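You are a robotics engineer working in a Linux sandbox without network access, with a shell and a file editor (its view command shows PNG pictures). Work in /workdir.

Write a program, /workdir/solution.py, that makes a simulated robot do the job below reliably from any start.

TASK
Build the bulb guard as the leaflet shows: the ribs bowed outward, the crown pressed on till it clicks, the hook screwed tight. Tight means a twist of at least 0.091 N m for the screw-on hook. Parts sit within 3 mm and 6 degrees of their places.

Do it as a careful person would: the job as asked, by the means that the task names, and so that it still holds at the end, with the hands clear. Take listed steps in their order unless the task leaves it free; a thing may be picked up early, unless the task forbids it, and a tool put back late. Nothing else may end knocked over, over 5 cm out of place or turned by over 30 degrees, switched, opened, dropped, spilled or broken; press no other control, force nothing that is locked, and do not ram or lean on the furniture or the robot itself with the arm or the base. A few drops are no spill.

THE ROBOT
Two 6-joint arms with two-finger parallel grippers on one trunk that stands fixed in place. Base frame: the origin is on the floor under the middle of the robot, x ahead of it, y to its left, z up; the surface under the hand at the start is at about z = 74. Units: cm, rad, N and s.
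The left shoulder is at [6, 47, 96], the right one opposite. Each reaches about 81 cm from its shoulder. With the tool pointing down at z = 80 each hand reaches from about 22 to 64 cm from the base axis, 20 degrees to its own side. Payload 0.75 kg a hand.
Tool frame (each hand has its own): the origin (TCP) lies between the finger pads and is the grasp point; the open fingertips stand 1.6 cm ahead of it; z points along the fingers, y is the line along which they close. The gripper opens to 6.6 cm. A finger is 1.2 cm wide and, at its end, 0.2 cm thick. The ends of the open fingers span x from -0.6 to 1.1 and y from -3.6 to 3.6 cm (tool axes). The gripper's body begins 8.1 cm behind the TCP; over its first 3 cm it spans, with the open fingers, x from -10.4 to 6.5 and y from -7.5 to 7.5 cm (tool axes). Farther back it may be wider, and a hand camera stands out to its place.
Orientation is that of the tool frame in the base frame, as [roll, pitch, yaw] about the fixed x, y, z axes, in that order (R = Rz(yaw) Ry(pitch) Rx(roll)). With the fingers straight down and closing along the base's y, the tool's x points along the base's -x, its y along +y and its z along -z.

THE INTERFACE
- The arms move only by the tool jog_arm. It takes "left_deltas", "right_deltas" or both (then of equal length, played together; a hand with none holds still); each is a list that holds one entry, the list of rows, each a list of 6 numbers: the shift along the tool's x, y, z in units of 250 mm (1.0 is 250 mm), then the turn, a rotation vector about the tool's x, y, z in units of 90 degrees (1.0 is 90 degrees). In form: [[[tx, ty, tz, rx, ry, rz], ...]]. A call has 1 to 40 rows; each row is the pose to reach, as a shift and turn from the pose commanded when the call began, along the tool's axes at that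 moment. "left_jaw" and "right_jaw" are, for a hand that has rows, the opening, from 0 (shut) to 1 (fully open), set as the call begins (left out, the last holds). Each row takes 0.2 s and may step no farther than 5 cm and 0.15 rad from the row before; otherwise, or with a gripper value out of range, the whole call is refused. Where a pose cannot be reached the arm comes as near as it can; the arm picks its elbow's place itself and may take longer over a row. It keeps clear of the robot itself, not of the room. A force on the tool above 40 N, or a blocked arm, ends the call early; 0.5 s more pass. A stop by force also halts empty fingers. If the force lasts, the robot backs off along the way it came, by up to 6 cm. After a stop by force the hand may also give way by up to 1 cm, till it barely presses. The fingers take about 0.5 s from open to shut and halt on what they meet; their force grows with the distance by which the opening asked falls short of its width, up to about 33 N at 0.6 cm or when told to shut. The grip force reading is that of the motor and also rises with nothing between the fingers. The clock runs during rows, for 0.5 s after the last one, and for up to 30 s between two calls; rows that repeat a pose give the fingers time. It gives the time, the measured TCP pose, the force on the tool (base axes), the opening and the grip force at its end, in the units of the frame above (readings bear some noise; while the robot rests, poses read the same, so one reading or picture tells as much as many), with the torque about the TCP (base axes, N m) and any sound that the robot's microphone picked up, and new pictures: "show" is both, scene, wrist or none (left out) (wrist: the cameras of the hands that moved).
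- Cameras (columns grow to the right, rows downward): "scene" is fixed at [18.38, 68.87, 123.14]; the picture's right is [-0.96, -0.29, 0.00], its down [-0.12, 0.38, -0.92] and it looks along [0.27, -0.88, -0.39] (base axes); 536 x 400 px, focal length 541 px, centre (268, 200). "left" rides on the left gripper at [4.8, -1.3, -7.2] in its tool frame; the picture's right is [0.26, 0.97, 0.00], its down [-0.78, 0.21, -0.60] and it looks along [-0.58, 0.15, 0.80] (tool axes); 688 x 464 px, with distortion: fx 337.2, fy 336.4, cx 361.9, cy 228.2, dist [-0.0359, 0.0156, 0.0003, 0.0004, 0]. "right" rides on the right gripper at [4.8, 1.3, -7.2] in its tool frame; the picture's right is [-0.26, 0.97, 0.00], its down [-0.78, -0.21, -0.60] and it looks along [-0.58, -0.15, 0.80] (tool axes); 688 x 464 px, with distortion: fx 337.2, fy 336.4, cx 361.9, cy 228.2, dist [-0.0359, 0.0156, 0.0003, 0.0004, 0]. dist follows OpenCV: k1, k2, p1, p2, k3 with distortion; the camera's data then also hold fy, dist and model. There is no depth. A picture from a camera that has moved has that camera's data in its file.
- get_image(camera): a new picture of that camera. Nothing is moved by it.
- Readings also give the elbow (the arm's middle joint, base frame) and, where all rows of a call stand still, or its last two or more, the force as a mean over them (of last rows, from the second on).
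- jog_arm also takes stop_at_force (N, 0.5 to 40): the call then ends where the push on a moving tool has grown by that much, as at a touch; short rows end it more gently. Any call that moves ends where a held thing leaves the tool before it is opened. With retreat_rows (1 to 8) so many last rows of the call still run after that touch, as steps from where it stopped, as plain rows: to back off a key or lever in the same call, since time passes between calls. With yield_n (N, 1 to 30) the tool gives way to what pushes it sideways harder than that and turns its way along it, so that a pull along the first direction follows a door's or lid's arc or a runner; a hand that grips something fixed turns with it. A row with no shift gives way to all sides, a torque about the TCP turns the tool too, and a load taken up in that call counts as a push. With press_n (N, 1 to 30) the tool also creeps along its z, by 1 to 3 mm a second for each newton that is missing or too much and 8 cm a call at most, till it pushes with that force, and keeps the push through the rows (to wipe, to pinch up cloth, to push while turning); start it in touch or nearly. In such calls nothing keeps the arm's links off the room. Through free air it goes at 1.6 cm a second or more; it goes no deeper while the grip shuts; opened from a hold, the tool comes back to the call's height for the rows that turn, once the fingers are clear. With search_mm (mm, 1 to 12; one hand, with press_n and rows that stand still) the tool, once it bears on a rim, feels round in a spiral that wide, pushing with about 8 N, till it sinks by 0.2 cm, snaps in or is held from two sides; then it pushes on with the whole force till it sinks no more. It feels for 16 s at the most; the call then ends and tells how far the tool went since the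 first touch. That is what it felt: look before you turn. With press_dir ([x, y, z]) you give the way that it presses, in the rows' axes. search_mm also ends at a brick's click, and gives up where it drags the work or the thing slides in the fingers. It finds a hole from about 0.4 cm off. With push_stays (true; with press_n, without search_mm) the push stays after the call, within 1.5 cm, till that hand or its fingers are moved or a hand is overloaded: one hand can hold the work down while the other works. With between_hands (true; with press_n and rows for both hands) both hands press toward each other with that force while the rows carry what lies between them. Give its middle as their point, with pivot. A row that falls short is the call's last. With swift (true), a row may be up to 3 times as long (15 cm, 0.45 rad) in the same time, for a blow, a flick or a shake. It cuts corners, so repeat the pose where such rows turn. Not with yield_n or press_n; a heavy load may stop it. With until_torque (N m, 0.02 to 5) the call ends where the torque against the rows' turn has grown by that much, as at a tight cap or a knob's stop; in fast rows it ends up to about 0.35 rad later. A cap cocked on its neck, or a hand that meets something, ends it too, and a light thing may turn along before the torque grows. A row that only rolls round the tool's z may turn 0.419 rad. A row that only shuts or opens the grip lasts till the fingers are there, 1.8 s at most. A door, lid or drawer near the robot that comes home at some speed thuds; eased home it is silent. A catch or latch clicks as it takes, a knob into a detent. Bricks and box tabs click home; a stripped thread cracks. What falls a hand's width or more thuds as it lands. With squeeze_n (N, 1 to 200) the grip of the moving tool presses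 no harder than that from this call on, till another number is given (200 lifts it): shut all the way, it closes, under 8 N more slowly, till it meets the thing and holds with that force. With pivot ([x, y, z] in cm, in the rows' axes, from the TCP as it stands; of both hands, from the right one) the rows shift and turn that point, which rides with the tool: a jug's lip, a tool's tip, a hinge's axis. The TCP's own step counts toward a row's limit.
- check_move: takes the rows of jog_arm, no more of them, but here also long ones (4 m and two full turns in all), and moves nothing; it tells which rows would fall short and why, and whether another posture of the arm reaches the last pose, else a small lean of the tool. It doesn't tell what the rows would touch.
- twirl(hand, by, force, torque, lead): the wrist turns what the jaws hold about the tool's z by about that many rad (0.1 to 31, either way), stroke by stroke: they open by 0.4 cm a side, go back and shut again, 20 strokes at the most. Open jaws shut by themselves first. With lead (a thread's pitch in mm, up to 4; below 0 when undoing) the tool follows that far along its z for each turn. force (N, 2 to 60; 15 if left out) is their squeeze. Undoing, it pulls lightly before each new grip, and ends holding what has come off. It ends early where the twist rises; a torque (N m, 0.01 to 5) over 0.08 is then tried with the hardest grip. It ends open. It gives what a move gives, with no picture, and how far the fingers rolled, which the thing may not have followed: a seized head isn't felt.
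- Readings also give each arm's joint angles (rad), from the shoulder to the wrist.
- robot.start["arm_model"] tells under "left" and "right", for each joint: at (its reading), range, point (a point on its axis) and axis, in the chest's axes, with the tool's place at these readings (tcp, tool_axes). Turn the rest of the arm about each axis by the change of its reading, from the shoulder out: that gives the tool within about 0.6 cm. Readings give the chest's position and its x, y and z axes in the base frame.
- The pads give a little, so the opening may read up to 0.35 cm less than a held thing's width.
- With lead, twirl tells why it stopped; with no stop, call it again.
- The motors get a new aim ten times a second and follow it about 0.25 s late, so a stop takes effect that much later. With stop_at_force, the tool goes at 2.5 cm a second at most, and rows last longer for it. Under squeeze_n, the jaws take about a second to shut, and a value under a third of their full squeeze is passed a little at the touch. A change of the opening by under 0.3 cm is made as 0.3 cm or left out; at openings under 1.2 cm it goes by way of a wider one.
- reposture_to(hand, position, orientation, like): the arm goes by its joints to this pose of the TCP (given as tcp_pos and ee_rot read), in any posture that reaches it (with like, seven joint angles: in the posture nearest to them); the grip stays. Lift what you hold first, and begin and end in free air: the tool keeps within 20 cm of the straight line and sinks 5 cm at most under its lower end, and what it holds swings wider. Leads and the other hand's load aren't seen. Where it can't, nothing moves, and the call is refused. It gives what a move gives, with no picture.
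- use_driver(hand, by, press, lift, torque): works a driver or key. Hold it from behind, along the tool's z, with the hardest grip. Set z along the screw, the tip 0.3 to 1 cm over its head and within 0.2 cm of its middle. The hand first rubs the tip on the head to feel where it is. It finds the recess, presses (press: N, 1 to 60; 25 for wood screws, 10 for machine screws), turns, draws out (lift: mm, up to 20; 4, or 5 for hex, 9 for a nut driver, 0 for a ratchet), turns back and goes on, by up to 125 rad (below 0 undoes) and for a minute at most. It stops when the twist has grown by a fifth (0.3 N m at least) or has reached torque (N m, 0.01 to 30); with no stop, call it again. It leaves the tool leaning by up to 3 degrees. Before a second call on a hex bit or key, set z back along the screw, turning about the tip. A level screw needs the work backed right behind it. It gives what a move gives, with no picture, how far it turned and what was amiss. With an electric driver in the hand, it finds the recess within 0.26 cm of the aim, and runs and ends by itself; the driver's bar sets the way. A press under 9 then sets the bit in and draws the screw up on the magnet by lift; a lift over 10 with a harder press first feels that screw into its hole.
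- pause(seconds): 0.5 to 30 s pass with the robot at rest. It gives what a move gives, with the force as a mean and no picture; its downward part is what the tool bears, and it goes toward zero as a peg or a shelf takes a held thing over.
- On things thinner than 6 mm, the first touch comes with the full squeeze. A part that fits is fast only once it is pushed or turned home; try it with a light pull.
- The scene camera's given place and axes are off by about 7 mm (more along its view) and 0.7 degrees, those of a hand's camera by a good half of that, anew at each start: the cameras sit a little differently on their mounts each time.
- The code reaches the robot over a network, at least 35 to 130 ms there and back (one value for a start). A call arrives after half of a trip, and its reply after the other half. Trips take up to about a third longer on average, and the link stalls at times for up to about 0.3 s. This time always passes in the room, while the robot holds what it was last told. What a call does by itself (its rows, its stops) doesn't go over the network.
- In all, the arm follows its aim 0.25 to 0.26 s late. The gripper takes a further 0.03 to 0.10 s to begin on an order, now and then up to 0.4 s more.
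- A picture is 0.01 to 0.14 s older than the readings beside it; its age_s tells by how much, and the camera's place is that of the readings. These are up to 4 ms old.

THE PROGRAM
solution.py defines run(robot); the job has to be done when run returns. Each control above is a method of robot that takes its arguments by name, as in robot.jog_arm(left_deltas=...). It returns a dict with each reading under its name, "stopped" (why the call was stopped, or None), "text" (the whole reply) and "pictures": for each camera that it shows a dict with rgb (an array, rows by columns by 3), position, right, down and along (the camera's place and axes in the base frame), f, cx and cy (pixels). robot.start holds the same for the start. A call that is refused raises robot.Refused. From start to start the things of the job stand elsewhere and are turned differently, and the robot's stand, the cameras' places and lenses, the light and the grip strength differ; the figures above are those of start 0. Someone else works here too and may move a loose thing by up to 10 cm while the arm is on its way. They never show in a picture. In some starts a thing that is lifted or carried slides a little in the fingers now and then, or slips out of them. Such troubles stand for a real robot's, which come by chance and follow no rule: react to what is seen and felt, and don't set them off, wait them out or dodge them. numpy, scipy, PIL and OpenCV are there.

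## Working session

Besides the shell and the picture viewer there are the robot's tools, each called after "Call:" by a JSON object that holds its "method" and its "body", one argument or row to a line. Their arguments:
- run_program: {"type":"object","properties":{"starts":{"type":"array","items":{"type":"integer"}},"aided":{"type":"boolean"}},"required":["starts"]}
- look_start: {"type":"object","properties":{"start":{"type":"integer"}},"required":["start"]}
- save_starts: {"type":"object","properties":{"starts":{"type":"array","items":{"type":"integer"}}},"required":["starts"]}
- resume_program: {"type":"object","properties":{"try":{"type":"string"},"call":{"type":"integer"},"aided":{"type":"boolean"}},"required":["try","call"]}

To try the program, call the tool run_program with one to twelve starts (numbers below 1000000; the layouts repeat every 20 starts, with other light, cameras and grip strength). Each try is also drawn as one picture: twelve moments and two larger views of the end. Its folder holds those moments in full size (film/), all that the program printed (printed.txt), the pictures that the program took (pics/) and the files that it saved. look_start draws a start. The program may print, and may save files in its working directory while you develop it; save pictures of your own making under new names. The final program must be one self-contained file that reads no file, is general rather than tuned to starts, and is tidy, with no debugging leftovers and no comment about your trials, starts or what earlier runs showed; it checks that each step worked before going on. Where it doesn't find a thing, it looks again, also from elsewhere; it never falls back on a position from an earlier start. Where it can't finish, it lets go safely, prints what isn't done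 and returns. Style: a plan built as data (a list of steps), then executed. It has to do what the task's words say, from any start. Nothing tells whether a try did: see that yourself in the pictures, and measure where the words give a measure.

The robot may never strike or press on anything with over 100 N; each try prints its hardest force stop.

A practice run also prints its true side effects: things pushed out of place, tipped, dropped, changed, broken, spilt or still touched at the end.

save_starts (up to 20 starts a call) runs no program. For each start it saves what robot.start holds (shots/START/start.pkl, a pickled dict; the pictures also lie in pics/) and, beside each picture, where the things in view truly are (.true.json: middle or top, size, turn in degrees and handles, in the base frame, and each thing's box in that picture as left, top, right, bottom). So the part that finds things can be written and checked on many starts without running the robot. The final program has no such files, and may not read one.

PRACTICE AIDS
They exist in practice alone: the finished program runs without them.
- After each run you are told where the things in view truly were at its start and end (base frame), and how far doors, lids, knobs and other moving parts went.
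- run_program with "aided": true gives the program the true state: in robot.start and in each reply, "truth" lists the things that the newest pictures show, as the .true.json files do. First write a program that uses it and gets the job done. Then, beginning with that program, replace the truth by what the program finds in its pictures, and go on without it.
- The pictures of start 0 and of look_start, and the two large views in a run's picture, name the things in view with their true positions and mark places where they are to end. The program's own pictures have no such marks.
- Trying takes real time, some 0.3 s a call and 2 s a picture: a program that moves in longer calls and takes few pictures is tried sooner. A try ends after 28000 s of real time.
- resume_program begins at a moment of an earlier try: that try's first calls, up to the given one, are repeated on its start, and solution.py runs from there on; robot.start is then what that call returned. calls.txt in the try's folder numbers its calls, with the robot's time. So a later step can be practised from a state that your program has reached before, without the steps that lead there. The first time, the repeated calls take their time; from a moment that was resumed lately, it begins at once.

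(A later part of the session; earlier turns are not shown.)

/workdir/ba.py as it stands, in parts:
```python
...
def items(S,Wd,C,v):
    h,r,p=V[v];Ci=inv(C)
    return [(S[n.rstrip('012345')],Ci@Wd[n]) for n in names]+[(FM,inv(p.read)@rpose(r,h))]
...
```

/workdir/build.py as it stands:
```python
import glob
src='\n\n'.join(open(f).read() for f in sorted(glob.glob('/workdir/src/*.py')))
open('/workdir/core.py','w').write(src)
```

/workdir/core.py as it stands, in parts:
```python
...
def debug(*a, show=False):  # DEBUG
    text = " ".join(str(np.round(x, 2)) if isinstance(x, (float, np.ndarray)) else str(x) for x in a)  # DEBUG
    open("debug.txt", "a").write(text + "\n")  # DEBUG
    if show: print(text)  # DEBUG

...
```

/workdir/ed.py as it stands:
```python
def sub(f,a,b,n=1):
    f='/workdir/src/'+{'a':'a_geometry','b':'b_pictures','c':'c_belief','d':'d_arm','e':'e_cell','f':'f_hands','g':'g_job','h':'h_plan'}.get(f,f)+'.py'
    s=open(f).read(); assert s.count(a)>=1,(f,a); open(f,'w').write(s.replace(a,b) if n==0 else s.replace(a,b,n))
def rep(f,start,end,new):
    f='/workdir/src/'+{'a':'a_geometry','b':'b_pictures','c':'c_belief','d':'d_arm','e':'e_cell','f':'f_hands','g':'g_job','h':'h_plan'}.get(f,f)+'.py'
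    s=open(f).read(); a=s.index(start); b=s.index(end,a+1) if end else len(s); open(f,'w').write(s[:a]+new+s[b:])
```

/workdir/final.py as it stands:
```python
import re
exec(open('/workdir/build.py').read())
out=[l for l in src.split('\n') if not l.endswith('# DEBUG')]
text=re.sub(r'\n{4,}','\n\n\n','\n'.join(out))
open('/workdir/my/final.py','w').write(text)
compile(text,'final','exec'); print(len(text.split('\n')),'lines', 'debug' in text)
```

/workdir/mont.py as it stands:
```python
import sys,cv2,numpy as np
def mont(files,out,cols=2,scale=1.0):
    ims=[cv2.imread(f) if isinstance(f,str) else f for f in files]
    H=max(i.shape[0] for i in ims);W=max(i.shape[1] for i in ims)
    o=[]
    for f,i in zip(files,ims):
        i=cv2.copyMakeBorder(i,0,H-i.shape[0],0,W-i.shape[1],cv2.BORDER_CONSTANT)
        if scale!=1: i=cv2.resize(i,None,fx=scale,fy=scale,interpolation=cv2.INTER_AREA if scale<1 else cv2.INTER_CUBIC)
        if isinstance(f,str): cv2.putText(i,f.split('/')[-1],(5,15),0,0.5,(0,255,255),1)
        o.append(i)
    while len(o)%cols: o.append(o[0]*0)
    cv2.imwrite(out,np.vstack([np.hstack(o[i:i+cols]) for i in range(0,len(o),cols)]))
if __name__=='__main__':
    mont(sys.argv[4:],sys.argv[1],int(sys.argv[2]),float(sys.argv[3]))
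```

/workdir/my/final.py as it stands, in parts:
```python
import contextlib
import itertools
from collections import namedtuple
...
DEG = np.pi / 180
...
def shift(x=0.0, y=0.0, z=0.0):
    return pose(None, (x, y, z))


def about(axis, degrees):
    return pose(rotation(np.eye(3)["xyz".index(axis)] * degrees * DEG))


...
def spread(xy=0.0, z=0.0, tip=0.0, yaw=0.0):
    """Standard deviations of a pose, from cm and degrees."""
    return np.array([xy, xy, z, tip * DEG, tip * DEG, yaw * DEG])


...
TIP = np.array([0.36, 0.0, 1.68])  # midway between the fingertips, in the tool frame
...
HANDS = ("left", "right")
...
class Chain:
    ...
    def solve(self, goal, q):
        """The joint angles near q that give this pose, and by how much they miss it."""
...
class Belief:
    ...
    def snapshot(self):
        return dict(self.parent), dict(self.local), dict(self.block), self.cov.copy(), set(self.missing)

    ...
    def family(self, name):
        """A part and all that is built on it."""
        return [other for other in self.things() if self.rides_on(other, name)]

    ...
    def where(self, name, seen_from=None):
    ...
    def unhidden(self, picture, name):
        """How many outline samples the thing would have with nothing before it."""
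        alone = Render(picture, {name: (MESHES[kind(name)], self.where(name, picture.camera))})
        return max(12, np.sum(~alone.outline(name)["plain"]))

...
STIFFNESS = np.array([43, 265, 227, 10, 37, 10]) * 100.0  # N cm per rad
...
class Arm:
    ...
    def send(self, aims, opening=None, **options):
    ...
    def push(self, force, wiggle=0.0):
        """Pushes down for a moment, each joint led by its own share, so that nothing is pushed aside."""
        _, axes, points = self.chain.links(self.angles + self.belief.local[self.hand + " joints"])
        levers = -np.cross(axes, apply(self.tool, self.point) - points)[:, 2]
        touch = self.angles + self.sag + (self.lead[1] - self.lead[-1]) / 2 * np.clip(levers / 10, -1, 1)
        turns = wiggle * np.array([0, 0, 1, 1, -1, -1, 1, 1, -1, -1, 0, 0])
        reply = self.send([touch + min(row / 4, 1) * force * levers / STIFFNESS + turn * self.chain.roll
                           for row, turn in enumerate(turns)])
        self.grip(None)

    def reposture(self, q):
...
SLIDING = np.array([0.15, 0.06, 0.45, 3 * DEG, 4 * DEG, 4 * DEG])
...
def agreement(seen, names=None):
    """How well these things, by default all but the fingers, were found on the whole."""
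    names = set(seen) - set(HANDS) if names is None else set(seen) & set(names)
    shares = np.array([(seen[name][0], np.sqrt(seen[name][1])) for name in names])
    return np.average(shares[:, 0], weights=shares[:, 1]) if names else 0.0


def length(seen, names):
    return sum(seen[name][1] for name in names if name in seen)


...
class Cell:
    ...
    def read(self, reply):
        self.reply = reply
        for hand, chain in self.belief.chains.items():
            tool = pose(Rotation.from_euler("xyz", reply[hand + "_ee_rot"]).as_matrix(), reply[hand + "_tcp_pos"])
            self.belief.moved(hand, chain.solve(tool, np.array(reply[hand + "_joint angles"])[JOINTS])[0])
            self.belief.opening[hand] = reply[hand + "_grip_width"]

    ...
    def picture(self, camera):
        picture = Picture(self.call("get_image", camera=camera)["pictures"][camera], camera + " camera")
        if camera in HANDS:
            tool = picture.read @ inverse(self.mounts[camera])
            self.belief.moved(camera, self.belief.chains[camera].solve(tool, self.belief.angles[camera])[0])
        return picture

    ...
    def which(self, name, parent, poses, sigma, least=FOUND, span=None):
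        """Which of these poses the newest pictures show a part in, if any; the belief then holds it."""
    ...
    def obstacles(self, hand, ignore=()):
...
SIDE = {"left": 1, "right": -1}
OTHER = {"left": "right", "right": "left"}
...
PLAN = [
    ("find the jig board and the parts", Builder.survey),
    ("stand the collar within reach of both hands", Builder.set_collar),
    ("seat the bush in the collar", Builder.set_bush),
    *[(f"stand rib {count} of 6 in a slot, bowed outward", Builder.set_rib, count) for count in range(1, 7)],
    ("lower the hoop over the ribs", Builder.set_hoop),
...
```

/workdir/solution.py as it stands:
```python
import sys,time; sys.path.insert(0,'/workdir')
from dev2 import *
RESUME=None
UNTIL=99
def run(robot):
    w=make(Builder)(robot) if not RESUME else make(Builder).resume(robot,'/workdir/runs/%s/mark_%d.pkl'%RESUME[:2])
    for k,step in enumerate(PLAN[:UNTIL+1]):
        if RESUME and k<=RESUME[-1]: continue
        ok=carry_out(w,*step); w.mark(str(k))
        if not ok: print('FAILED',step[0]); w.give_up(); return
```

```bash
cd /workdir && for n in 592 863 1048 1083 1255 1321 1919 1924 1949; do sed -n "${n}p" my/final.py; done; grep -n "self.reply\|self.seen\|\.seen" src/*.py | cut -c1-150
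```

```text
                outline = {key: value[(np.abs(z - 0.6) > 0.7) | (np.hypot(x, y) > 4.3)] for key, value in outline.items()}
        self.send([*np.linspace(self.aim, rest, int(np.abs(rest - self.aim).sum() / 0.07) + 2)[1:-1]] + [rest] * rows, opening)
            return [(shift(*TIP) @ about("y", tip) @ shift(*-TIP) @ shift(z=0.3) @ local @ about("z", turn), SLIDING, 26)
            if agreement(seen, family) > best[0] and length(seen, family) >= belief.unhidden(self.pictures[0], name) / 2:
            free = sorted((hand for hand in HANDS if not self.arms[hand].load), key=lambda hand: -SIDE[hand] * target[1])
        arm, room, here = self.arms[hand], self.obstacles(hand, [*self.belief.family(name), OTHER[hand]]), self.belief.where(name)
        standing, hanging, low = belief.where("collar", "board"), belief.where("collar", hand), belief.where("hook")[:3, 3]
        seen = self.which("collar", "board", [standing, belief.where(hand, "board") @ hanging], spread(0.15, 0.15, 1, 1))
        roll = arm.chain.solve(belief.where("crown") @ seat @ belief.where(hand, "hook"), arm.angles)[0] @ arm.chain.roll
src/e_cell.py:67:        self.mounts, self.restlessness, self.pictures, self.seen, self.heard = {}, {}, [], {}, ""
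src/e_cell.py:74:        self.reply = reply
src/e_cell.py:125:        self.seen = seen
src/g_job.py:534:                debug("inspect", {n: round(float(v[0]), 2) for n, v in self.seen.items()}, belief.local["hook"][2, 3])  # DEBUG
```

```bash
cd /workdir && cat > my/e64.py <<'E'
from ed import *
sub('a','import contextlib\n','''"""Builds the bulb guard with two arms, guided by the hand cameras.

Models of the parts are fitted to the edges in each picture. One Kalman filter holds the parts' poses together with
the errors of the arms and cameras, and every step of PLAN is checked against it before the next one begins.
"""
import contextlib
''')
sub('c','''                outline = {key: value[(np.abs(z - 0.6) > 0.7) | (np.hypot(x, y) > 4.3)] for key, value in outline.items()}
''','''                outside = (np.abs(z - 0.6) > 0.7) | (np.hypot(x, y) > 4.3)
                outline = {key: value[outside] for key, value in outline.items()}
''')
sub('d','''        self.send([*np.linspace(self.aim, rest, int(np.abs(rest - self.aim).sum() / 0.07) + 2)[1:-1]] + [rest] * rows, opening)
''','''        way = np.linspace(self.aim, rest, int(np.abs(rest - self.aim).sum() / 0.07) + 2)[1:-1]
        self.send([*way] + [rest] * rows, opening)
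''')
sub('d','''        reply = self.send([touch + min(row / 4, 1) * force * levers / STIFFNESS + turn * self.chain.roll
                           for row, turn in enumerate(turns)])
        debug("push", force, np.array(reply[self.hand + "_ft_force"]), reply["stopped"])  # DEBUG
''','''        self.send([touch + min(row / 4, 1) * force * levers / STIFFNESS + turn * self.chain.roll
                   for row, turn in enumerate(turns)])
''')
sub('e','''        self.mounts, self.restlessness, self.pictures, self.seen, self.heard = {}, {}, [], {}, ""
''','''        self.mounts, self.restlessness, self.pictures, self.heard = {}, {}, [], ""
''')
sub('e','''        self.reply = reply
''','')
sub('e','        self.seen = seen\n','        self.seen = seen  # DEBUG\n')
sub('e','''            return [(shift(*TIP) @ about("y", tip) @ shift(*-TIP) @ shift(z=0.3) @ local @ about("z", turn), SLIDING, 26)
''','''            slid = shift(*-TIP) @ shift(z=0.3) @ local
            return [(shift(*TIP) @ about("y", tip) @ slid @ about("z", turn), SLIDING, 26)
''')
sub('e','''            if agreement(seen, family) > best[0] and length(seen, family) >= belief.unhidden(self.pictures[0], name) / 2:
                best = (agreement(seen, family), number, belief.snapshot())
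''','''            share = agreement(seen, family)
            if share > best[0] and length(seen, family) >= belief.unhidden(self.pictures[0], name) / 2:
                best = (share, number, belief.snapshot())
''')
sub('f','''            free = sorted((hand for hand in HANDS if not self.arms[hand].load), key=lambda hand: -SIDE[hand] * target[1])
''','''            free = [hand for hand in (HANDS if target[1] >= 0 else HANDS[::-1]) if not self.arms[hand].load]
''')
sub('f','''        arm, room, here = self.arms[hand], self.obstacles(hand, [*self.belief.family(name), OTHER[hand]]), self.belief.where(name)
''','''        arm, here = self.arms[hand], self.belief.where(name)
        room = self.obstacles(hand, [*self.belief.family(name), OTHER[hand]])
''')
sub('g','''        standing, hanging, low = belief.where("collar", "board"), belief.where("collar", hand), belief.where("hook")[:3, 3]
        gap = belief.where("hook", "crown")[2, 3]
''','''        standing, held = belief.where("collar", "board"), belief.where("collar", hand)
        low, gap = belief.where("hook")[:3, 3], belief.where("hook", "crown")[2, 3]
''')
sub('g','''        seen = self.which("collar", "board", [standing, belief.where(hand, "board") @ hanging], spread(0.15, 0.15, 1, 1))
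''','''        seen = self.which("collar", "board", [standing, belief.where(hand, "board") @ held], spread(0.15, 0.15, 1, 1))
''')
sub('g','''        roll = arm.chain.solve(belief.where("crown") @ seat @ belief.where(hand, "hook"), arm.angles)[0] @ arm.chain.roll
        seat = seat @ shift(z=1.5) @ about("z", (roll + 2.6) / DEG)
''','''        angles = arm.chain.solve(belief.where("crown") @ seat @ belief.where(hand, "hook"), arm.angles)[0]
        seat = seat @ shift(z=1.5) @ about("z", (angles @ arm.chain.roll + 2.6) / DEG)
''')
E
PYTHONPATH=/workdir python3 my/e64.py && python3 final.py && awk 'length>120{print FILENAME": "FNR}' my/final.py; grep -n "#" my/final.py | cut -c1-170; grep -n -E "open\(|pickle|import " my/final.py
```

```text
2117 lines False
15:# ---------------------------------------------------------------- poses (cm, rad)
96:# ---------------------------------------------------------------- shapes of the parts
175:TIP = np.array([0.36, 0.0, 1.68])  # midway between the fingertips, in the tool frame
237:# For searching: a paint, points on the thing, and for each of them two points beside it.
247:# ---------------------------------------------------------------- pictures
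419:        # A rib's foot is easily taken for the edge of a slot, so it counts only against plain wood.
426:# ---------------------------------------------------------------- what is known about arms and parts
719:# ---------------------------------------------------------------- moving an arm
721:# How far each motor's aim has to lead its joint before the joint follows, going up and going down.
724:STIFFNESS = np.array([43, 265, 227, 10, 37, 10]) * 100.0  # N cm per rad
925:# ---------------------------------------------------------------- the robot in its cell
928:FOUND, ABSENT = 0.6, 0.45  # shares of a thing's outline
1149:# ---------------------------------------------------------------- handling parts
1157:KEEP_AWAY = {"bush": 7.5, "hoop": 13.0, "crown": 14.5, "hook": 14.0}  # from where the guard is built
1158:VANTAGES = [(30, (58, 48, 70, 35), (0, 30, -30, 60)), (36, (75, 62, 50), (50, -50, 0))]  # distance, steeps, sides
1190:# What the opening may read in a hold, how far the fingers open for it, and the grips in the part's frame.
1209:        self.haunts = {}  # for each part, the places from or to which it has been carried
1468:        # An arm that is held up by what it touches slides away from its shoulder.
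1555:# ---------------------------------------------------------------- the job
1557:# Heights over the collar's underside, and over the crown's.
1560:NUT_GRIP = 1.9  # the TCP's height over the hook's underside
1561:SLOT_AZIMUTHS = (30, 90, 150, 210)  # in the order in which the left hand fills them; the right one mirrors it
1567:RUNNING, TIGHT = 0.11, 0.16  # N m as read at the wrist, where some of it is friction
1712:            # Against plain wood the camera sees exactly where the rib's foot hangs.
2078:# ---------------------------------------------------------------- the plan
2104:        except Exception as trouble:  # a refused call or a failed fit must not leave a part in the air either
6:import contextlib
7:import itertools
8:from collections import namedtuple
10:import cv2
11:import numpy as np
12:from scipy.spatial import cKDTree
13:from scipy.spatial.transform import Rotation
```

```bash
cd /workdir && cp my/final.py solution.py && cp my/final.py my/final_063.py && rm -rf my/src_063 && cp -r src my/src_063 && python3 -c "import ast;ast.parse(open('solution.py').read())"
```

```text
(no output)
```

Call:
{"method": "run_program", "body": {
  "starts": [220,221,222,223,224,225,226,227,228,229]
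}}

```text
start 220: the program ran to its end; ended at 1147 s after 671 calls; force stops 0; side effects: none; picture: runs/063_start220/film.png
truly, at the start (base frame, cm): guard collar middle [44.0, -8.2, 76.9], turned -93.0 degrees; holder bush middle [37.1, 5.1, 77.3], turned -93.0 degrees; curved guard rib middle [40.6, 12.5, 82.9], turned -3.0 degrees; curved guard rib middle [40.9, 18.7, 82.9], turned -3.0 degrees; curved guard rib middle [41.2, 24.9, 82.9], turned -3.0 degrees; curved guard rib middle [37.7, -28.4, 82.9], turned -3.0 degrees; curved guard rib middle [37.5, -34.6, 82.9], turned -3.0 degrees; curved guard rib middle [37.2, -40.8, 82.9], turned -3.0 degrees; guard hoop middle [52.3, 10.4, 76.8], turned -93.0 degrees; guard crown middle [51.7, -25.6, 77.7], turned -93.0 degrees; screw-on hook middle [36.4, -20.4, 78.9], turned -93.0 degrees; bulb guard jig board middle [44.0, -8.2, 75.6], turned -93.0 degrees; bulb guard leaflet middle [77.0, -8.7, 87.3], turned -88.0 degrees
truly, at the end (base frame, cm): guard collar middle [33.6, -1.0, 76.9], turned -107.0 degrees; holder bush middle [33.6, -1.0, 77.7], turned -107.0 degrees; curved guard rib middle [37.8, 0.0, 83.2], turned 12.0 degrees; curved guard rib middle [34.8, 3.2, 83.2], turned 74.0 degrees; curved guard rib middle [30.6, 2.2, 83.2], turned 134.0 degrees; curved guard rib middle [36.5, -4.2, 83.2], turned -47.0 degrees; curved guard rib middle [32.3, -5.1, 83.2], turned -107.0 degrees; curved guard rib middle [29.3, -2.0, 83.2], turned -165.0 degrees; guard hoop middle [33.6, -1.0, 83.8], turned -111.0 degrees; guard crown middle [33.6, -1.0, 90.8], turned -78.0 degrees; screw-on hook middle [33.5, -1.0, 94.3], turned -171.0 degrees; bulb guard jig board middle [44.0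, -8.2, 75.6], turned -93.0 degrees
The bulb guard is built.

start 221: the program ran to its end; ended at 1431 s after 813 calls; force stops 0; side effects: none; picture: runs/063_start221/film.png
truly, at the start (base frame, cm): guard collar middle [49.2, -0.9, 76.9], turned -90.0 degrees; holder bush middle [41.6, 12.0, 77.3], turned -90.0 degrees; curved guard rib middle [44.8, 19.5, 82.9], turned 0.0 degrees; curved guard rib middle [44.8, 25.7, 82.9], turned 0.0 degrees; curved guard rib middle [44.7, 31.9, 82.9], turned 0.0 degrees; curved guard rib middle [44.0, -21.5, 82.9], turned 0.0 degrees; curved guard rib middle [44.1, -27.7, 82.9], turned 0.0 degrees; curved guard rib middle [44.1, -33.9, 82.9], turned 0.0 degrees; guard hoop middle [56.6, 18.1, 76.8], turned -90.0 degrees; guard crown middle [57.8, -17.9, 77.7], turned -90.0 degrees; screw-on hook middle [42.3, -13.5, 78.9], turned -90.0 degrees; bulb guard jig board middle [49.2, -0.9, 75.6], turned -90.0 degrees
truly, at the end (base frame, cm): guard collar middle [39.1, -2.6, 76.9], turned -106.0 degrees; holder bush middle [39.1, -2.6, 77.7], turned 74.0 degrees; curved guard rib middle [43.3, -1.6, 83.2], turned 12.0 degrees; curved guard rib middle [40.3, 1.6, 83.2], turned 72.0 degrees; curved guard rib middle [36.1, 0.6, 83.2], turned 132.0 degrees; curved guard rib middle [42.1, -5.7, 83.2], turned -47.0 degrees; curved guard rib middle [37.9, -6.4, 83.3], turned -106.0 degrees; curved guard rib middle [34.8, -3.6, 83.2], turned -166.0 degrees; guard hoop middle [39.1, -2.7, 83.8], turned -162.0 degrees; guard crown middle [39.1, -2.6, 90.8], turned -78.0 degrees; screw-on hook middle [39.0, -2.6, 94.3], turned 171.0 degrees
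screw the hook tight: the left arm was stopped: stopped in row 4 (left hand): the held thing left the tool; the commanded pose is now the measured one
The bulb guard is built.

start 222: the program ran to its end; ended at 1182 s after 714 calls; force stops 0; side effects: none; picture: runs/063_start222/film.png
truly, at the start (base frame, cm): guard collar middle [43.1, -0.6, 76.9], turned -92.0 degrees; holder bush middle [36.0, 12.6, 77.3], turned -92.0 degrees; curved guard rib middle [39.4, 20.0, 82.9], turned -2.0 degrees; curved guard rib middle [39.6, 26.2, 82.9], turned -2.0 degrees; curved guard rib middle [39.8, 32.4, 82.9], turned -2.0 degrees; curved guard rib middle [37.2, -21.0, 82.9], turned -2.0 degrees; curved guard rib middle [37.0, -27.2, 82.9], turned -2.0 degrees; curved guard rib middle [36.8, -33.4, 82.9], turned -2.0 degrees; guard hoop middle [51.2, 18.1, 76.8], turned -92.0 degrees; guard crown middle [51.1, -17.9, 77.7], turned -92.0 degrees; screw-on hook middle [35.7, -13.0, 78.9], turned -92.0 degrees; bulb guard jig board middle [43.1, -0.6, 75.6], turned -92.0 degrees; bulb guard leaflet middle [73.3, 5.2, 87.3], turned -93.0 degrees
truly, at the end (base frame, cm): guard collar middle [33.7, 0.3, 76.9], turned -42.0 degrees; holder bush middle [33.7, 0.3, 77.7], turned -42.0 degrees; curved guard rib middle [37.8, 1.6, 83.2], turned 17.0 degrees; curved guard rib middle [34.6, 4.5, 83.2], turned 79.0 degrees; curved guard rib middle [30.4, 3.2, 83.2], turned 139.0 degrees; curved guard rib middle [36.9, -2.7, 83.2], turned -43.0 degrees; curved guard rib middle [32.7, -4.0, 83.2], turned -102.0 degrees; curved guard rib middle [29.5, -1.0, 83.2], turned -162.0 degrees; guard hoop middle [33.7, 0.3, 83.8], turned -166.0 degrees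; guard crown middle [33.7, 0.3, 90.8], turned -100.0 degrees; screw-on hook middle [33.6, 0.3, 94.3], turned -177.0 degrees; bulb guard jig board middle [43.1, -0.6, 75.6], turned -92.0 degrees
The bulb guard is built.

start 223: the program ran to its end; ended at 1132 s after 686 calls; force stops 0; side effects: none; picture: runs/063_start223/film.png
truly, at the start (base frame, cm): guard collar middle [44.8, 10.8, 76.9], turned -91.0 degrees; holder bush middle [37.6, 23.9, 77.3], turned -91.0 degrees; curved guard rib middle [40.9, 31.4, 82.9], turned -1.0 degrees; curved guard rib middle [41.1, 37.6, 82.9], turned -1.0 degrees; curved guard rib middle [41.2, 43.8, 82.9], turned -1.0 degrees; curved guard rib middle [39.2, -9.6, 82.9], turned -1.0 degrees; curved guard rib middle [39.0, -15.8, 82.9], turned -1.0 degrees; curved guard rib middle [38.9, -22.0, 82.9], turned -1.0 degrees; guard hoop middle [52.7, 29.6, 76.8], turned -91.0 degrees; guard crown middle [53.0, -6.4, 77.7], turned -91.0 degrees; screw-on hook middle [37.6, -1.6, 78.9], turned -91.0 degrees; bulb guard jig board middle [44.8, 10.8, 75.6], turned -91.0 degrees; bulb guard leaflet middle [77.2, 1.7, 87.3], turned -79.0 degrees
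truly, at the end (base frame, cm): guard collar middle [34.9, 0.1, 76.9], turned -107.0 degrees; holder bush middle [34.9, 0.2, 77.7], turned 73.0 degrees; curved guard rib middle [39.1, 1.2, 83.2], turned 14.0 degrees; curved guard rib middle [36.1, 4.3, 83.2], turned 74.0 degrees; curved guard rib middle [31.9, 3.3, 83.2], turned 133.0 degrees; curved guard rib middle [37.9, -3.0, 83.2], turned -46.0 degrees; curved guard rib middle [33.6, -4.0, 83.2], turned -107.0 degrees; curved guard rib middle [30.7, -0.8, 83.2], turned -168.0 degrees; guard hoop middle [34.9, 0.2, 83.8], turned -170.0 degrees; guard crown middle [34.9, 0.1, 90.8], turned -78.0 degrees; screw-on hook middle [34.9, 0.1, 94.3], turned -113.0 degrees; bulb guard jig board middle [44.9, 10.8, 75.6], turned -91.0 degrees
The bulb guard is built.

start 224: the program ran to its end; ended at 1234 s after 718 calls; force stops 0; side effects: none; picture: runs/063_start224/film.png
truly, at the start (base frame, cm): guard collar middle [45.5, 3.5, 76.9], turned -89.0 degrees; holder bush middle [37.8, 16.4, 77.3], turned -89.0 degrees; curved guard rib middle [40.8, 23.9, 82.9], turned 1.0 degrees; curved guard rib middle [40.7, 30.1, 82.9], turned 1.0 degrees; curved guard rib middle [40.6, 36.3, 82.9], turned 1.0 degrees; curved guard rib middle [40.6, -17.1, 82.9], turned 1.0 degrees; curved guard rib middle [40.7, -23.3, 82.9], turned 1.0 degrees; curved guard rib middle [40.9, -29.5, 82.9], turned 1.0 degrees; guard hoop middle [52.6, 22.7, 76.8], turned -89.0 degrees; guard crown middle [54.3, -13.3, 77.7], turned -89.0 degrees; screw-on hook middle [38.8, -9.2, 78.9], turned -89.0 degrees; bulb guard jig board middle [45.5, 3.5, 75.6], turned -89.0 degrees; bulb guard leaflet middle [74.7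, 9.2, 87.3], turned -90.0 degrees
truly, at the end (base frame, cm): guard collar middle [34.8, -0.3, 76.9], turned -109.0 degrees; holder bush middle [34.9, -0.2, 77.7], turned -109.0 degrees; curved guard rib middle [39.1, 0.5, 83.2], turned 10.0 degrees; curved guard rib middle [36.2, 3.9, 83.2], turned 71.0 degrees; curved guard rib middle [32.0, 3.0, 83.2], turned 132.0 degrees; curved guard rib middle [37.7, -3.5, 83.2], turned -49.0 degrees; curved guard rib middle [33.4, -4.4, 83.2], turned -109.0 degrees; curved guard rib middle [30.6, -1.1, 83.2], turned -168.0 degrees; guard hoop middle [34.8, -0.2, 83.8], turned -171.0 degrees; guard crown middle [34.8, -0.3, 90.8], turned -79.0 degrees; screw-on hook middle [34.9, -0.2, 94.3], turned 10.0 degrees; bulb guard jig board middle [45.5, 3.5, 75.6], turned -89.0 degrees
stand the collar within reach of both hands: the collar is not where it was
The bulb guard is built.

start 225: the program ran to its end; ended at 1202 s after 657 calls; force stops 0; side effects: none; picture: runs/063_start225/film.png
truly, at the start (base frame, cm): guard collar middle [41.9, 15.1, 76.9], turned -90.0 degrees; holder bush middle [34.3, 28.1, 77.3], turned -90.0 degrees; curved guard rib middle [37.5, 35.6, 82.9], turned 0.0 degrees; curved guard rib middle [37.4, 41.8, 82.9], turned 0.0 degrees; curved guard rib middle [37.4, 48.0, 82.9], turned 0.0 degrees; curved guard rib middle [36.7, -5.4, 82.9], turned 0.0 degrees; curved guard rib middle [36.7, -11.6, 82.9], turned 0.0 degrees; curved guard rib middle [36.7, -17.8, 82.9], turned 0.0 degrees; guard hoop middle [49.3, 34.1, 76.8], turned -90.0 degrees; guard crown middle [50.5, -1.9, 77.7], turned -90.0 degrees; screw-on hook middle [34.9, 2.5, 78.9], turned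 -90.0 degrees; bulb guard jig board middle [41.9, 15.1, 75.6], turned -90.0 degrees
truly, at the end (base frame, cm): guard collar middle [33.5, 0.2, 76.9], turned -39.0 degrees; holder bush middle [33.6, 0.1, 77.7], turned 81.0 degrees; curved guard rib middle [37.6, 1.7, 83.2], turned 21.0 degrees; curved guard rib middle [34.2, 4.5, 83.2], turned 81.0 degrees; curved guard rib middle [30.2, 3.0, 83.2], turned 140.0 degrees; curved guard rib middle [36.9, -2.6, 83.2], turned -39.0 degrees; curved guard rib middle [32.8, -4.1, 83.2], turned -100.0 degrees; curved guard rib middle [29.5, -1.3, 83.2], turned -160.0 degrees; guard hoop middle [33.5, 0.2, 83.8], turned -162.0 degrees; guard crown middle [33.5, 0.2, 90.8], turned -160.0 degrees; screw-on hook middle [33.5, 0.1, 94.3], turned -115.0 degrees; bulb guard jig board middle [41.9, 15.1, 75.6], turned -90.0 degrees
press the crown on till it clicks: the crown is not where it was
The bulb guard is built.

start 226: the program ran to its end; ended at 1390 s after 817 calls; force stops 0; side effects: none; picture: runs/063_start226/film.png
truly, at the start (base frame, cm): guard collar middle [43.1, 6.9, 76.9], turned -89.0 degrees; holder bush middle [35.4, 19.8, 77.3], turned -89.0 degrees; curved guard rib middle [38.4, 27.3, 82.9], turned 1.0 degrees; curved guard rib middle [38.3, 33.5, 82.9], turned 1.0 degrees; curved guard rib middle [38.1, 39.7, 82.9], turned 1.0 degrees; curved guard rib middle [38.3, -13.7, 82.9], turned 1.0 degrees; curved guard rib middle [38.4, -19.9, 82.9], turned 1.0 degrees; curved guard rib middle [38.5, -26.1, 82.9], turned 1.0 degrees; guard hoop middle [50.2, 26.1, 76.8], turned -89.0 degrees; guard crown middle [52.0, -9.9, 77.7], turned -89.0 degrees; screw-on hook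 middle [36.4, -5.8, 78.9], turned -89.0 degrees; bulb guard jig board middle [43.1, 6.9, 75.6], turned -89.0 degrees; bulb guard leaflet middle [76.6, 0.5, 87.3], turned -76.0 degrees
truly, at the end (base frame, cm): guard collar middle [34.9, 0.1, 76.9], turned 127.0 degrees; holder bush middle [34.9, 0.1, 77.7], turned 172.0 degrees; curved guard rib middle [37.6, -3.4, 83.2], turned -53.0 degrees; curved guard rib middle [39.3, 0.6, 83.2], turned 7.0 degrees; curved guard rib middle [36.6, 4.1, 83.2], turned 67.0 degrees; curved guard rib middle [33.3, -4.0, 83.2], turned -113.0 degrees; curved guard rib middle [30.6, -0.4, 83.2], turned -173.0 degrees; curved guard rib middle [32.3, 3.6, 83.2], turned 127.0 degrees; guard hoop middle [34.9, 0.0, 83.8], turned 122.0 degrees; guard crown middle [34.9, 0.1, 90.8], turned -143.0 degrees; screw-on hook middle [34.9, 0.0, 94.3], turned -67.0 degrees; bulb guard jig board middle [43.1, 6.9, 75.6], turned -89.0 degrees
seat the bush in the collar: the left hand did not get the bush (opening 0.0 cm)
screw the hook tight: the steadying hand does not have the crown's rim
The bulb guard is built.

start 227: the program ran to its end; ended at 1280 s after 794 calls; force stops 0; side effects: none; picture: runs/063_start227/film.png
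truly, at the start (base frame, cm): guard collar middle [43.9, 13.9, 76.9], turned -92.0 degrees; holder bush middle [36.9, 27.2, 77.3], turned -92.0 degrees; curved guard rib middle [40.4, 34.5, 82.9], turned -2.0 degrees; curved guard rib middle [40.6, 40.7, 82.9], turned -2.0 degrees; curved guard rib middle [40.9, 46.9, 82.9], turned -2.0 degrees; curved guard rib middle [37.8, -6.4, 82.9], turned -2.0 degrees; curved guard rib middle [37.5, -12.6, 82.9], turned -2.0 degrees; curved guard rib middle [37.3, -18.8, 82.9], turned -2.0 degrees; guard hoop middle [52.1, 32.6, 76.8], turned -92.0 degrees; guard crown middle [51.7, -3.5, 77.7], turned -92.0 degrees; screw-on hook middle [36.4, 1.6, 78.9], turned -92.0 degrees; bulb guard jig board middle [43.9, 13.9, 75.6], turned -92.0 degrees
truly, at the end (base frame, cm): guard collar middle [34.9, -1.1, 76.9], turned -54.0 degrees; holder bush middle [34.9, -1.0, 77.7], turned -175.0 degrees; curved guard rib middle [39.2, -0.6, 83.2], turned 6.0 degrees; curved guard rib middle [36.6, 2.9, 83.2], turned 67.0 degrees; curved guard rib middle [32.4, 2.4, 83.2], turned 126.0 degrees; curved guard rib middle [37.4, -4.7, 83.2], turned -55.0 degrees; curved guard rib middle [33.1, -5.1, 83.2], turned -115.0 degrees; curved guard rib middle [30.6, -1.5, 83.2], turned -176.0 degrees; guard hoop middle [34.9, -1.1, 83.8], turned -177.0 degrees; guard crown middle [34.9, -1.1, 90.8], turned -111.0 degrees; screw-on hook middle [34.9, -1.1, 94.3], turned 79.0 degrees; bulb guard jig board middle [43.9, 13.9, 75.6], turned -92.0 degrees
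lower the hoop over the ribs: the hoop is not where it was
The bulb guard is built.

start 228: the program ran to its end; ended at 1216 s after 674 calls; force stops 0; side effects: none; picture: runs/063_start228/film.png
truly, at the start (base frame, cm): guard collar middle [44.7, -2.0, 76.9], turned -92.0 degrees; holder bush middle [37.6, 11.2, 77.3], turned -92.0 degrees; curved guard rib middle [41.0, 18.6, 82.9], turned -2.0 degrees; curved guard rib middle [41.2, 24.8, 82.9], turned -2.0 degrees; curved guard rib middle [41.4, 31.0, 82.9], turned -2.0 degrees; curved guard rib middle [38.8, -22.4, 82.9], turned -2.0 degrees; curved guard rib middle [38.6, -28.6, 82.9], turned -2.0 degrees; curved guard rib middle [38.4, -34.8, 82.9], turned -2.0 degrees; guard hoop middle [52.7, 16.7, 76.8], turned -92.0 degrees; guard crown middle [52.6, -19.3, 77.7], turned -92.0 degrees; screw-on hook middle [37.3, -14.4, 78.9], turned -92.0 degrees; bulb guard jig board middle [44.7, -2.0, 75.6], turned -92.0 degrees; bulb guard leaflet middle [74.3, -14.9, 87.3], turned -89.0 degrees
truly, at the end (base frame, cm): guard collar middle [35.7, 1.4, 76.9], turned -55.0 degrees; holder bush middle [35.6, 1.3, 77.7], turned -115.0 degrees; curved guard rib middle [40.0, 1.7, 83.2], turned 4.0 degrees; curved guard rib middle [37.5, 5.4, 83.2], turned 66.0 degrees; curved guard rib middle [33.1, 4.9, 83.2], turned 128.0 degrees; curved guard rib middle [38.2, -2.2, 83.2], turned -54.0 degrees; curved guard rib middle [33.8, -2.6, 83.2], turned -115.0 degrees; curved guard rib middle [31.3, 0.9, 83.2], turned -173.0 degrees; guard hoop middle [35.7, 1.3, 83.8], turned -120.0 degrees; guard crown middle [35.7, 1.4, 90.8], turned -114.0 degrees; screw-on hook middle [35.6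, 1.4, 94.3], turned -169.0 degrees; bulb guard jig board middle [44.7, -2.0, 75.6], turned -92.0 degrees
The bulb guard is built.

start 229: the program ran to its end; ended at 1267 s after 734 calls; force stops 0; side effects: none; picture: runs/063_start229/film.png
truly, at the start (base frame, cm): guard collar middle [42.9, -6.4, 76.9], turned -89.0 degrees; holder bush middle [35.3, 6.5, 77.3], turned -89.0 degrees; curved guard rib middle [38.5, 14.0, 82.9], turned 1.0 degrees; curved guard rib middle [38.4, 20.2, 82.9], turned 1.0 degrees; curved guard rib middle [38.4, 26.4, 82.9], turned 1.0 degrees; curved guard rib middle [37.8, -27.0, 82.9], turned 1.0 degrees; curved guard rib middle [37.9, -33.2, 82.9], turned 1.0 degrees; curved guard rib middle [37.9, -39.4, 82.9], turned 1.0 degrees; guard hoop middle [50.3, 12.6, 76.8], turned -89.0 degrees; guard crown middle [51.6, -23.4, 77.7], turned -89.0 degrees; screw-on hook middle [36.1, -19.1, 78.9], turned -89.0 degrees; bulb guard jig board middle [42.9, -6.4, 75.6], turned -89.0 degrees
truly, at the end (base frame, cm): guard collar middle [34.2, 0.4, 76.9], turned -103.0 degrees; holder bush middle [34.2, 0.5, 77.7], turned -103.0 degrees; curved guard rib middle [38.4, 1.6, 83.2], turned 16.0 degrees; curved guard rib middle [35.2, 4.7, 83.2], turned 77.0 degrees; curved guard rib middle [31.0, 3.4, 83.2], turned 138.0 degrees; curved guard rib middle [37.3, -2.6, 83.2], turned -44.0 degrees; curved guard rib middle [33.1, -3.8, 83.2], turned -104.0 degrees; curved guard rib middle [30.0, -0.9, 83.2], turned -163.0 degrees; guard hoop middle [34.2, 0.4, 83.8], turned -160.0 degrees; guard crown middle [34.2, 0.4, 90.8], turned -72.0 degrees; screw-on hook middle [34.1, 0.4, 94.3], turned -163.0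 degrees; bulb guard jig board middle [43.0, -6.4, 75.6], turned -89.0 degrees
The bulb guard is built.
```

```bash
cd /workdir; ls runs/063_start221 runs/063_start221/film; ls runs/063_start221/pics | wc -l; ls runs/063_start221/pics | tail -12; tail -5 runs/063_start221/printed.txt
```

```text
runs/063_start221:
calls.txt
film
film.png
pics
printed.txt
solution.py

runs/063_start221/film:
00_0s.png
01_67s.png
02_106s.png
03_164s.png
04_240s.png
05_333s.png
06_439s.png
07_606s.png
08_843s.png
09_1049s.png
10_1231s.png
11_1431s.png
376
836_right.json
836_right.png
853_left.json
853_left.png
854_right.json
854_right.png
857_left.json
857_left.png
858_right.json
858_right.png
867_left.json
867_left.png
screw the hook tight: the left arm was stopped: stopped in row 4 (left hand): the held thing left the tool; the commanded pose is now the measured one
The bulb guard is built.
```

View /workdir/runs/063_start221/film.png

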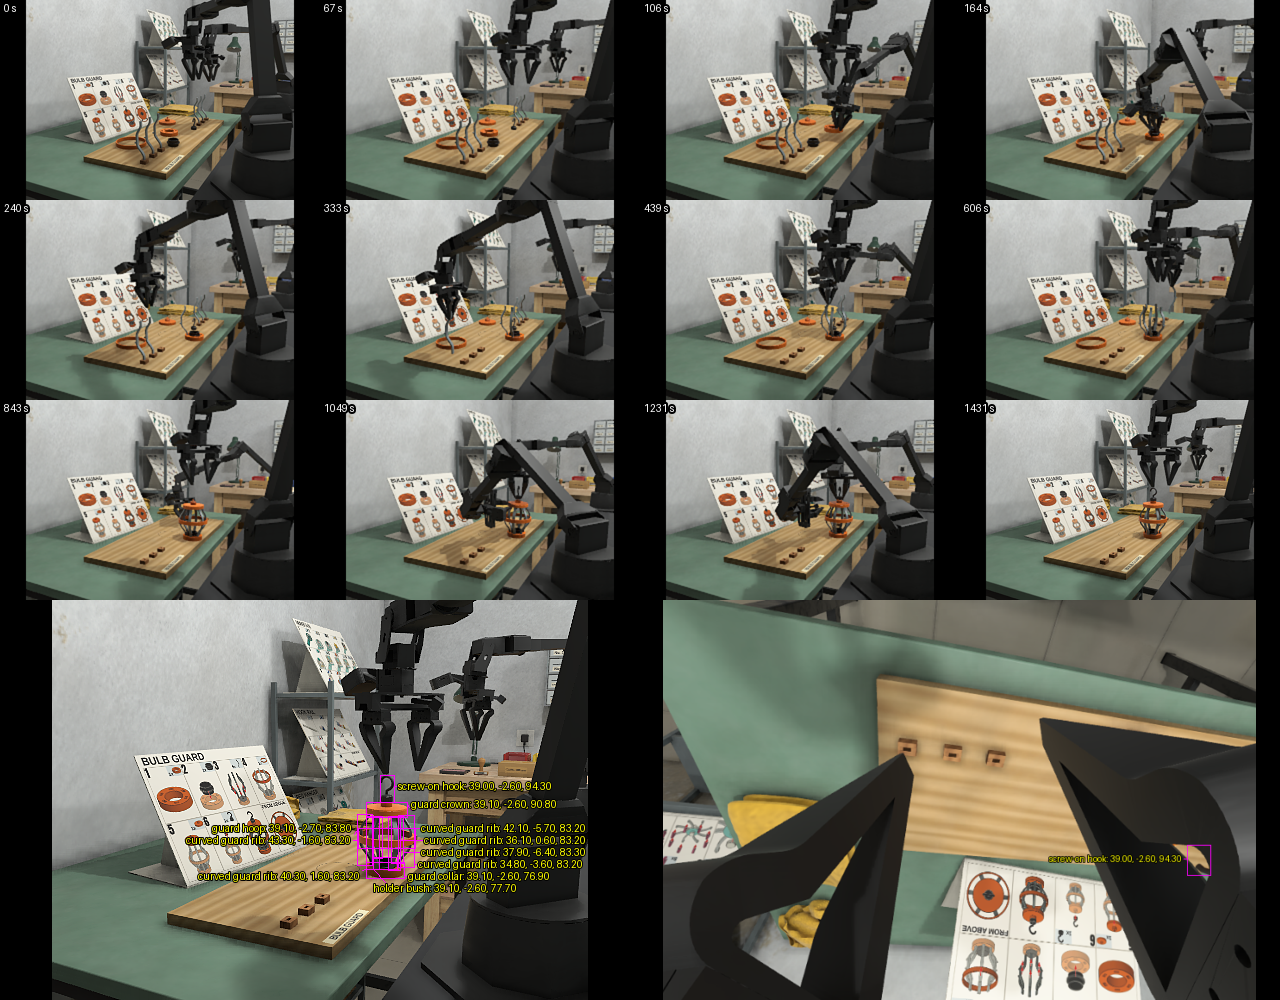

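```bash
cd /workdir && ls runs/063_start221/pics | grep png | awk -F_ '$1>480' | tr '\n' ' '; echo; awk '{printf "%s:%s:%s ",$1,$2,substr($4,1,1)}' runs/063_start221/calls.txt | tr ' ' '\n' | sed -n '470,640p' | tr '\n' ' '; cat runs/063_start221/pics/867_left.json
```

```text
483_right.png 487_right.png 495_right.png 496_left.png 502_right.png 503_left.png 512_right.png 513_left.png 518_right.png 519_left.png 526_right.png 532_right.png 535_right.png 538_right.png 542_right.png 546_right.png 550_right.png 555_right.png 558_right.png 561_right.png 564_right.png 568_right.png 574_right.png 581_right.png 586_right.png 589_right.png 592_right.png 595_right.png 599_right.png 603_right.png 608_right.png 612_left.png 613_right.png 616_left.png 617_right.png 620_left.png 621_right.png 631_right.png 632_left.png 637_right.png 638_left.png 642_left.png 643_right.png 645_left.png 646_right.png 649_left.png 650_right.png 654_left.png 655_right.png 663_right.png 672_right.png 682_right.png 685_left.png 686_right.png 697_right.png 700_left.png 701_right.png 713_right.png 722_right.png 733_right.png 742_left.png 743_right.png 750_right.png 753_right.png 757_right.png 767_left.png 768_right.png 771_left.png 772_right.png 775_left.png 776_right.png 787_right.png 790_left.png 791_right.png 803_right.png 807_left.png 808_right.png 819_right.png 822_left.png 823_right.png 832_right.png 835_left.png 836_right.png 853_left.png 854_right.png 857_left.png 858_right.png 867_left.png 
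470:791.2:j 471:792.5:j 472:793.9:j 473:794.8:j 474:794.9:g 475:795.0:g 476:798.9:j 477:800.1:j 478:801.3:j 479:803.3:j 480:804.3:j 481:804.4:g 482:813.0:j 483:823.8:j 484:824.8:j 485:825.6:j 486:826.4:j 487:826.5:g 488:829.0:j 489:829.8:j 490:829.9:g 491:832.0:j 492:832.8:j 493:832.9:g 494:835.0:j 495:836.8:j 496:837.6:j 497:837.7:g 498:843.4:j 499:844.2:j 500:844.4:g 501:846.0:j 502:847.0:j 503:847.9:j 504:848.0:g 505:850.0:j 506:851.3:j 507:854.3:j 508:855.1:j 509:855.2:g 510:862.8:j 511:863.7:j 512:863.8:g 513:866.6:j 514:867.4:j 515:867.5:g 516:869.8:j 517:870.6:j 518:870.8:g 519:872.8:j 520:874.8:j 521:875.7:j 522:875.8:g 523:881.3:j 524:882.5:j 525:883.6:j 526:884.9:j 527:885.7:j 528:885.8:g 529:888.6:j 530:889.8:j 531:890.8:j 532:891.8:j 533:892.6:j 534:892.7:g 535:894.8:j 536:896.0:j 537:898.0:j 538:898.8:j 539:898.9:g 540:903.9:j 541:904.7:j 542:904.8:g 543:916.5:j 544:917.5:j 545:917.6:g 546:920.2:j 547:921.0:j 548:921.1:g 549:923.2:j 550:924.2:j 551:925.0:j 552:925.1:g 553:927.2:j 554:929.0:j 555:929.8:j 556:929.9:g 557:942.0:j 558:943.8:j 559:944.6:j 560:944.7:g 561:954.9:j 562:956.7:j 563:957.5:j 564:957.6:g 565:957.8:g 566:960.7:j 567:961.5:j 568:961.6:g 569:961.8:g 570:964.4:j 571:965.2:j 572:965.3:g 573:965.4:g 574:968.6:j 575:969.8:j 576:970.8:j 577:972.4:j 578:974.0:j 579:975.1:j 580:976.3:j 581:977.3:j 582:978.2:j 583:978.3:g 584:978.5:g 585:983.2:j 586:984.4:j 587:986.1:j 588:986.9:j 589:987.0:g 590:987.2:g 591:996.6:j 592:997.4:r 593:997.5:g 594:997.7:g 595:1000.7:j 596:1000.8:g 597:1001.0:g 598:1003.9:j 599:1005.1:j 600:1005.2:g 601:1005.4:g 602:1008.3:j 603:1009.3:j 604:1010.1:j 605:1010.2:g 606:1010.4:g 607:1013.6:j 608:1014.6:j 609:1015.8:j 610:1017.5:j 611:1018.7:j 612:1020.9:j 613:1021.7:j 614:1021.8:g 615:1026.4:j 616:1027.8:j 617:1029.8:j 618:1031.8:j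 619:1037.7:j 620:1038.9:j 621:1041.1:j 622:1041.9:j 623:1042.0:g 624:1043.7:j 625:1045.1:j 626:1047.1:j 627:1049.1:j 628:1055.8:j 629:1057.0:j 630:1059.2:j 631:1060.0:j 632:1060.2:g 633:1062.4:j 634:1063.2:j 635:1063.3:g 636:1063.5:g 637:1070.9:j 638:1072.1:j 639:1073.2:j 640:1074.6:j {"position": [25.22, 17.36, 102.71], "right": [0.8627, 0.5013, 0.0671], "down": [0.0764, -0.2603, 0.9625], "along": [0.5, -0.8252, -0.2628], "f": 337.2, "cx": 361.9, "cy": 228.2, "fy": 336.4, "dist": [-0.0359, 0.0156, 0.0003, 0.0004, 0], "model": "radial", "age_s": 0.023}
```

```bash
cd /workdir && ls runs/063_start221/pics | grep png | awk -F_ '$1>420 && $1<490' | tr '\n' ' '; P=runs/063_start221/pics; python3 mont.py my/m.jpg 2 1.2 $P/867_left.png $P/858_right.png $P/519_left.png $P/526_right.png
```

```text
424_left.png 428_left.png 434_left.png 440_left.png 443_left.png 449_left.png 454_left.png 460_left.png 465_left.png 468_left.png 473_right.png 476_right.png 479_right.png 483_right.png 487_right.png 
```

View /workdir/my/m.jpg

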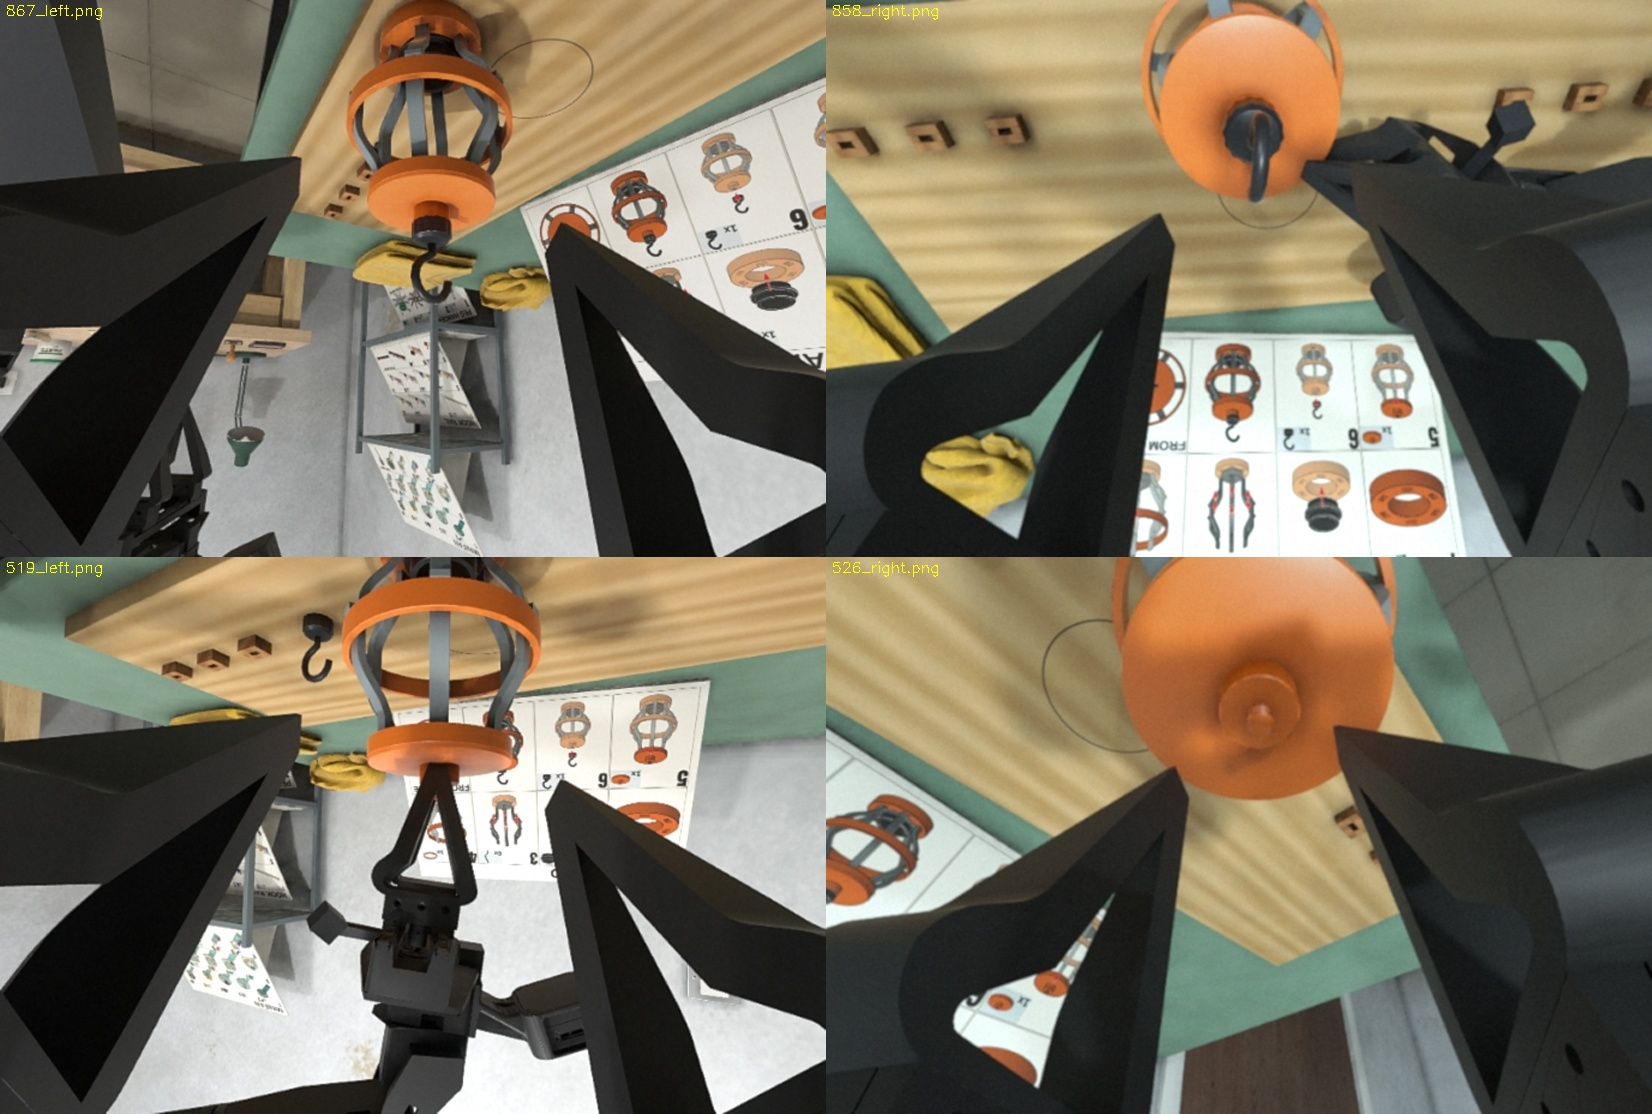

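```bash
cd /workdir && P=runs/063_start221/pics; python3 mont.py my/m.jpg 4 0.6 $P/465_left.png $P/468_left.png $P/487_right.png $P/496_left.png $P/503_left.png $P/513_left.png $P/612_left.png $P/613_right.png $P/646_right.png $P/663_right.png $P/682_right.png $P/713_right.png $P/733_right.png $P/750_right.png $P/787_right.png $P/832_right.png
```

```text
(no output)
```

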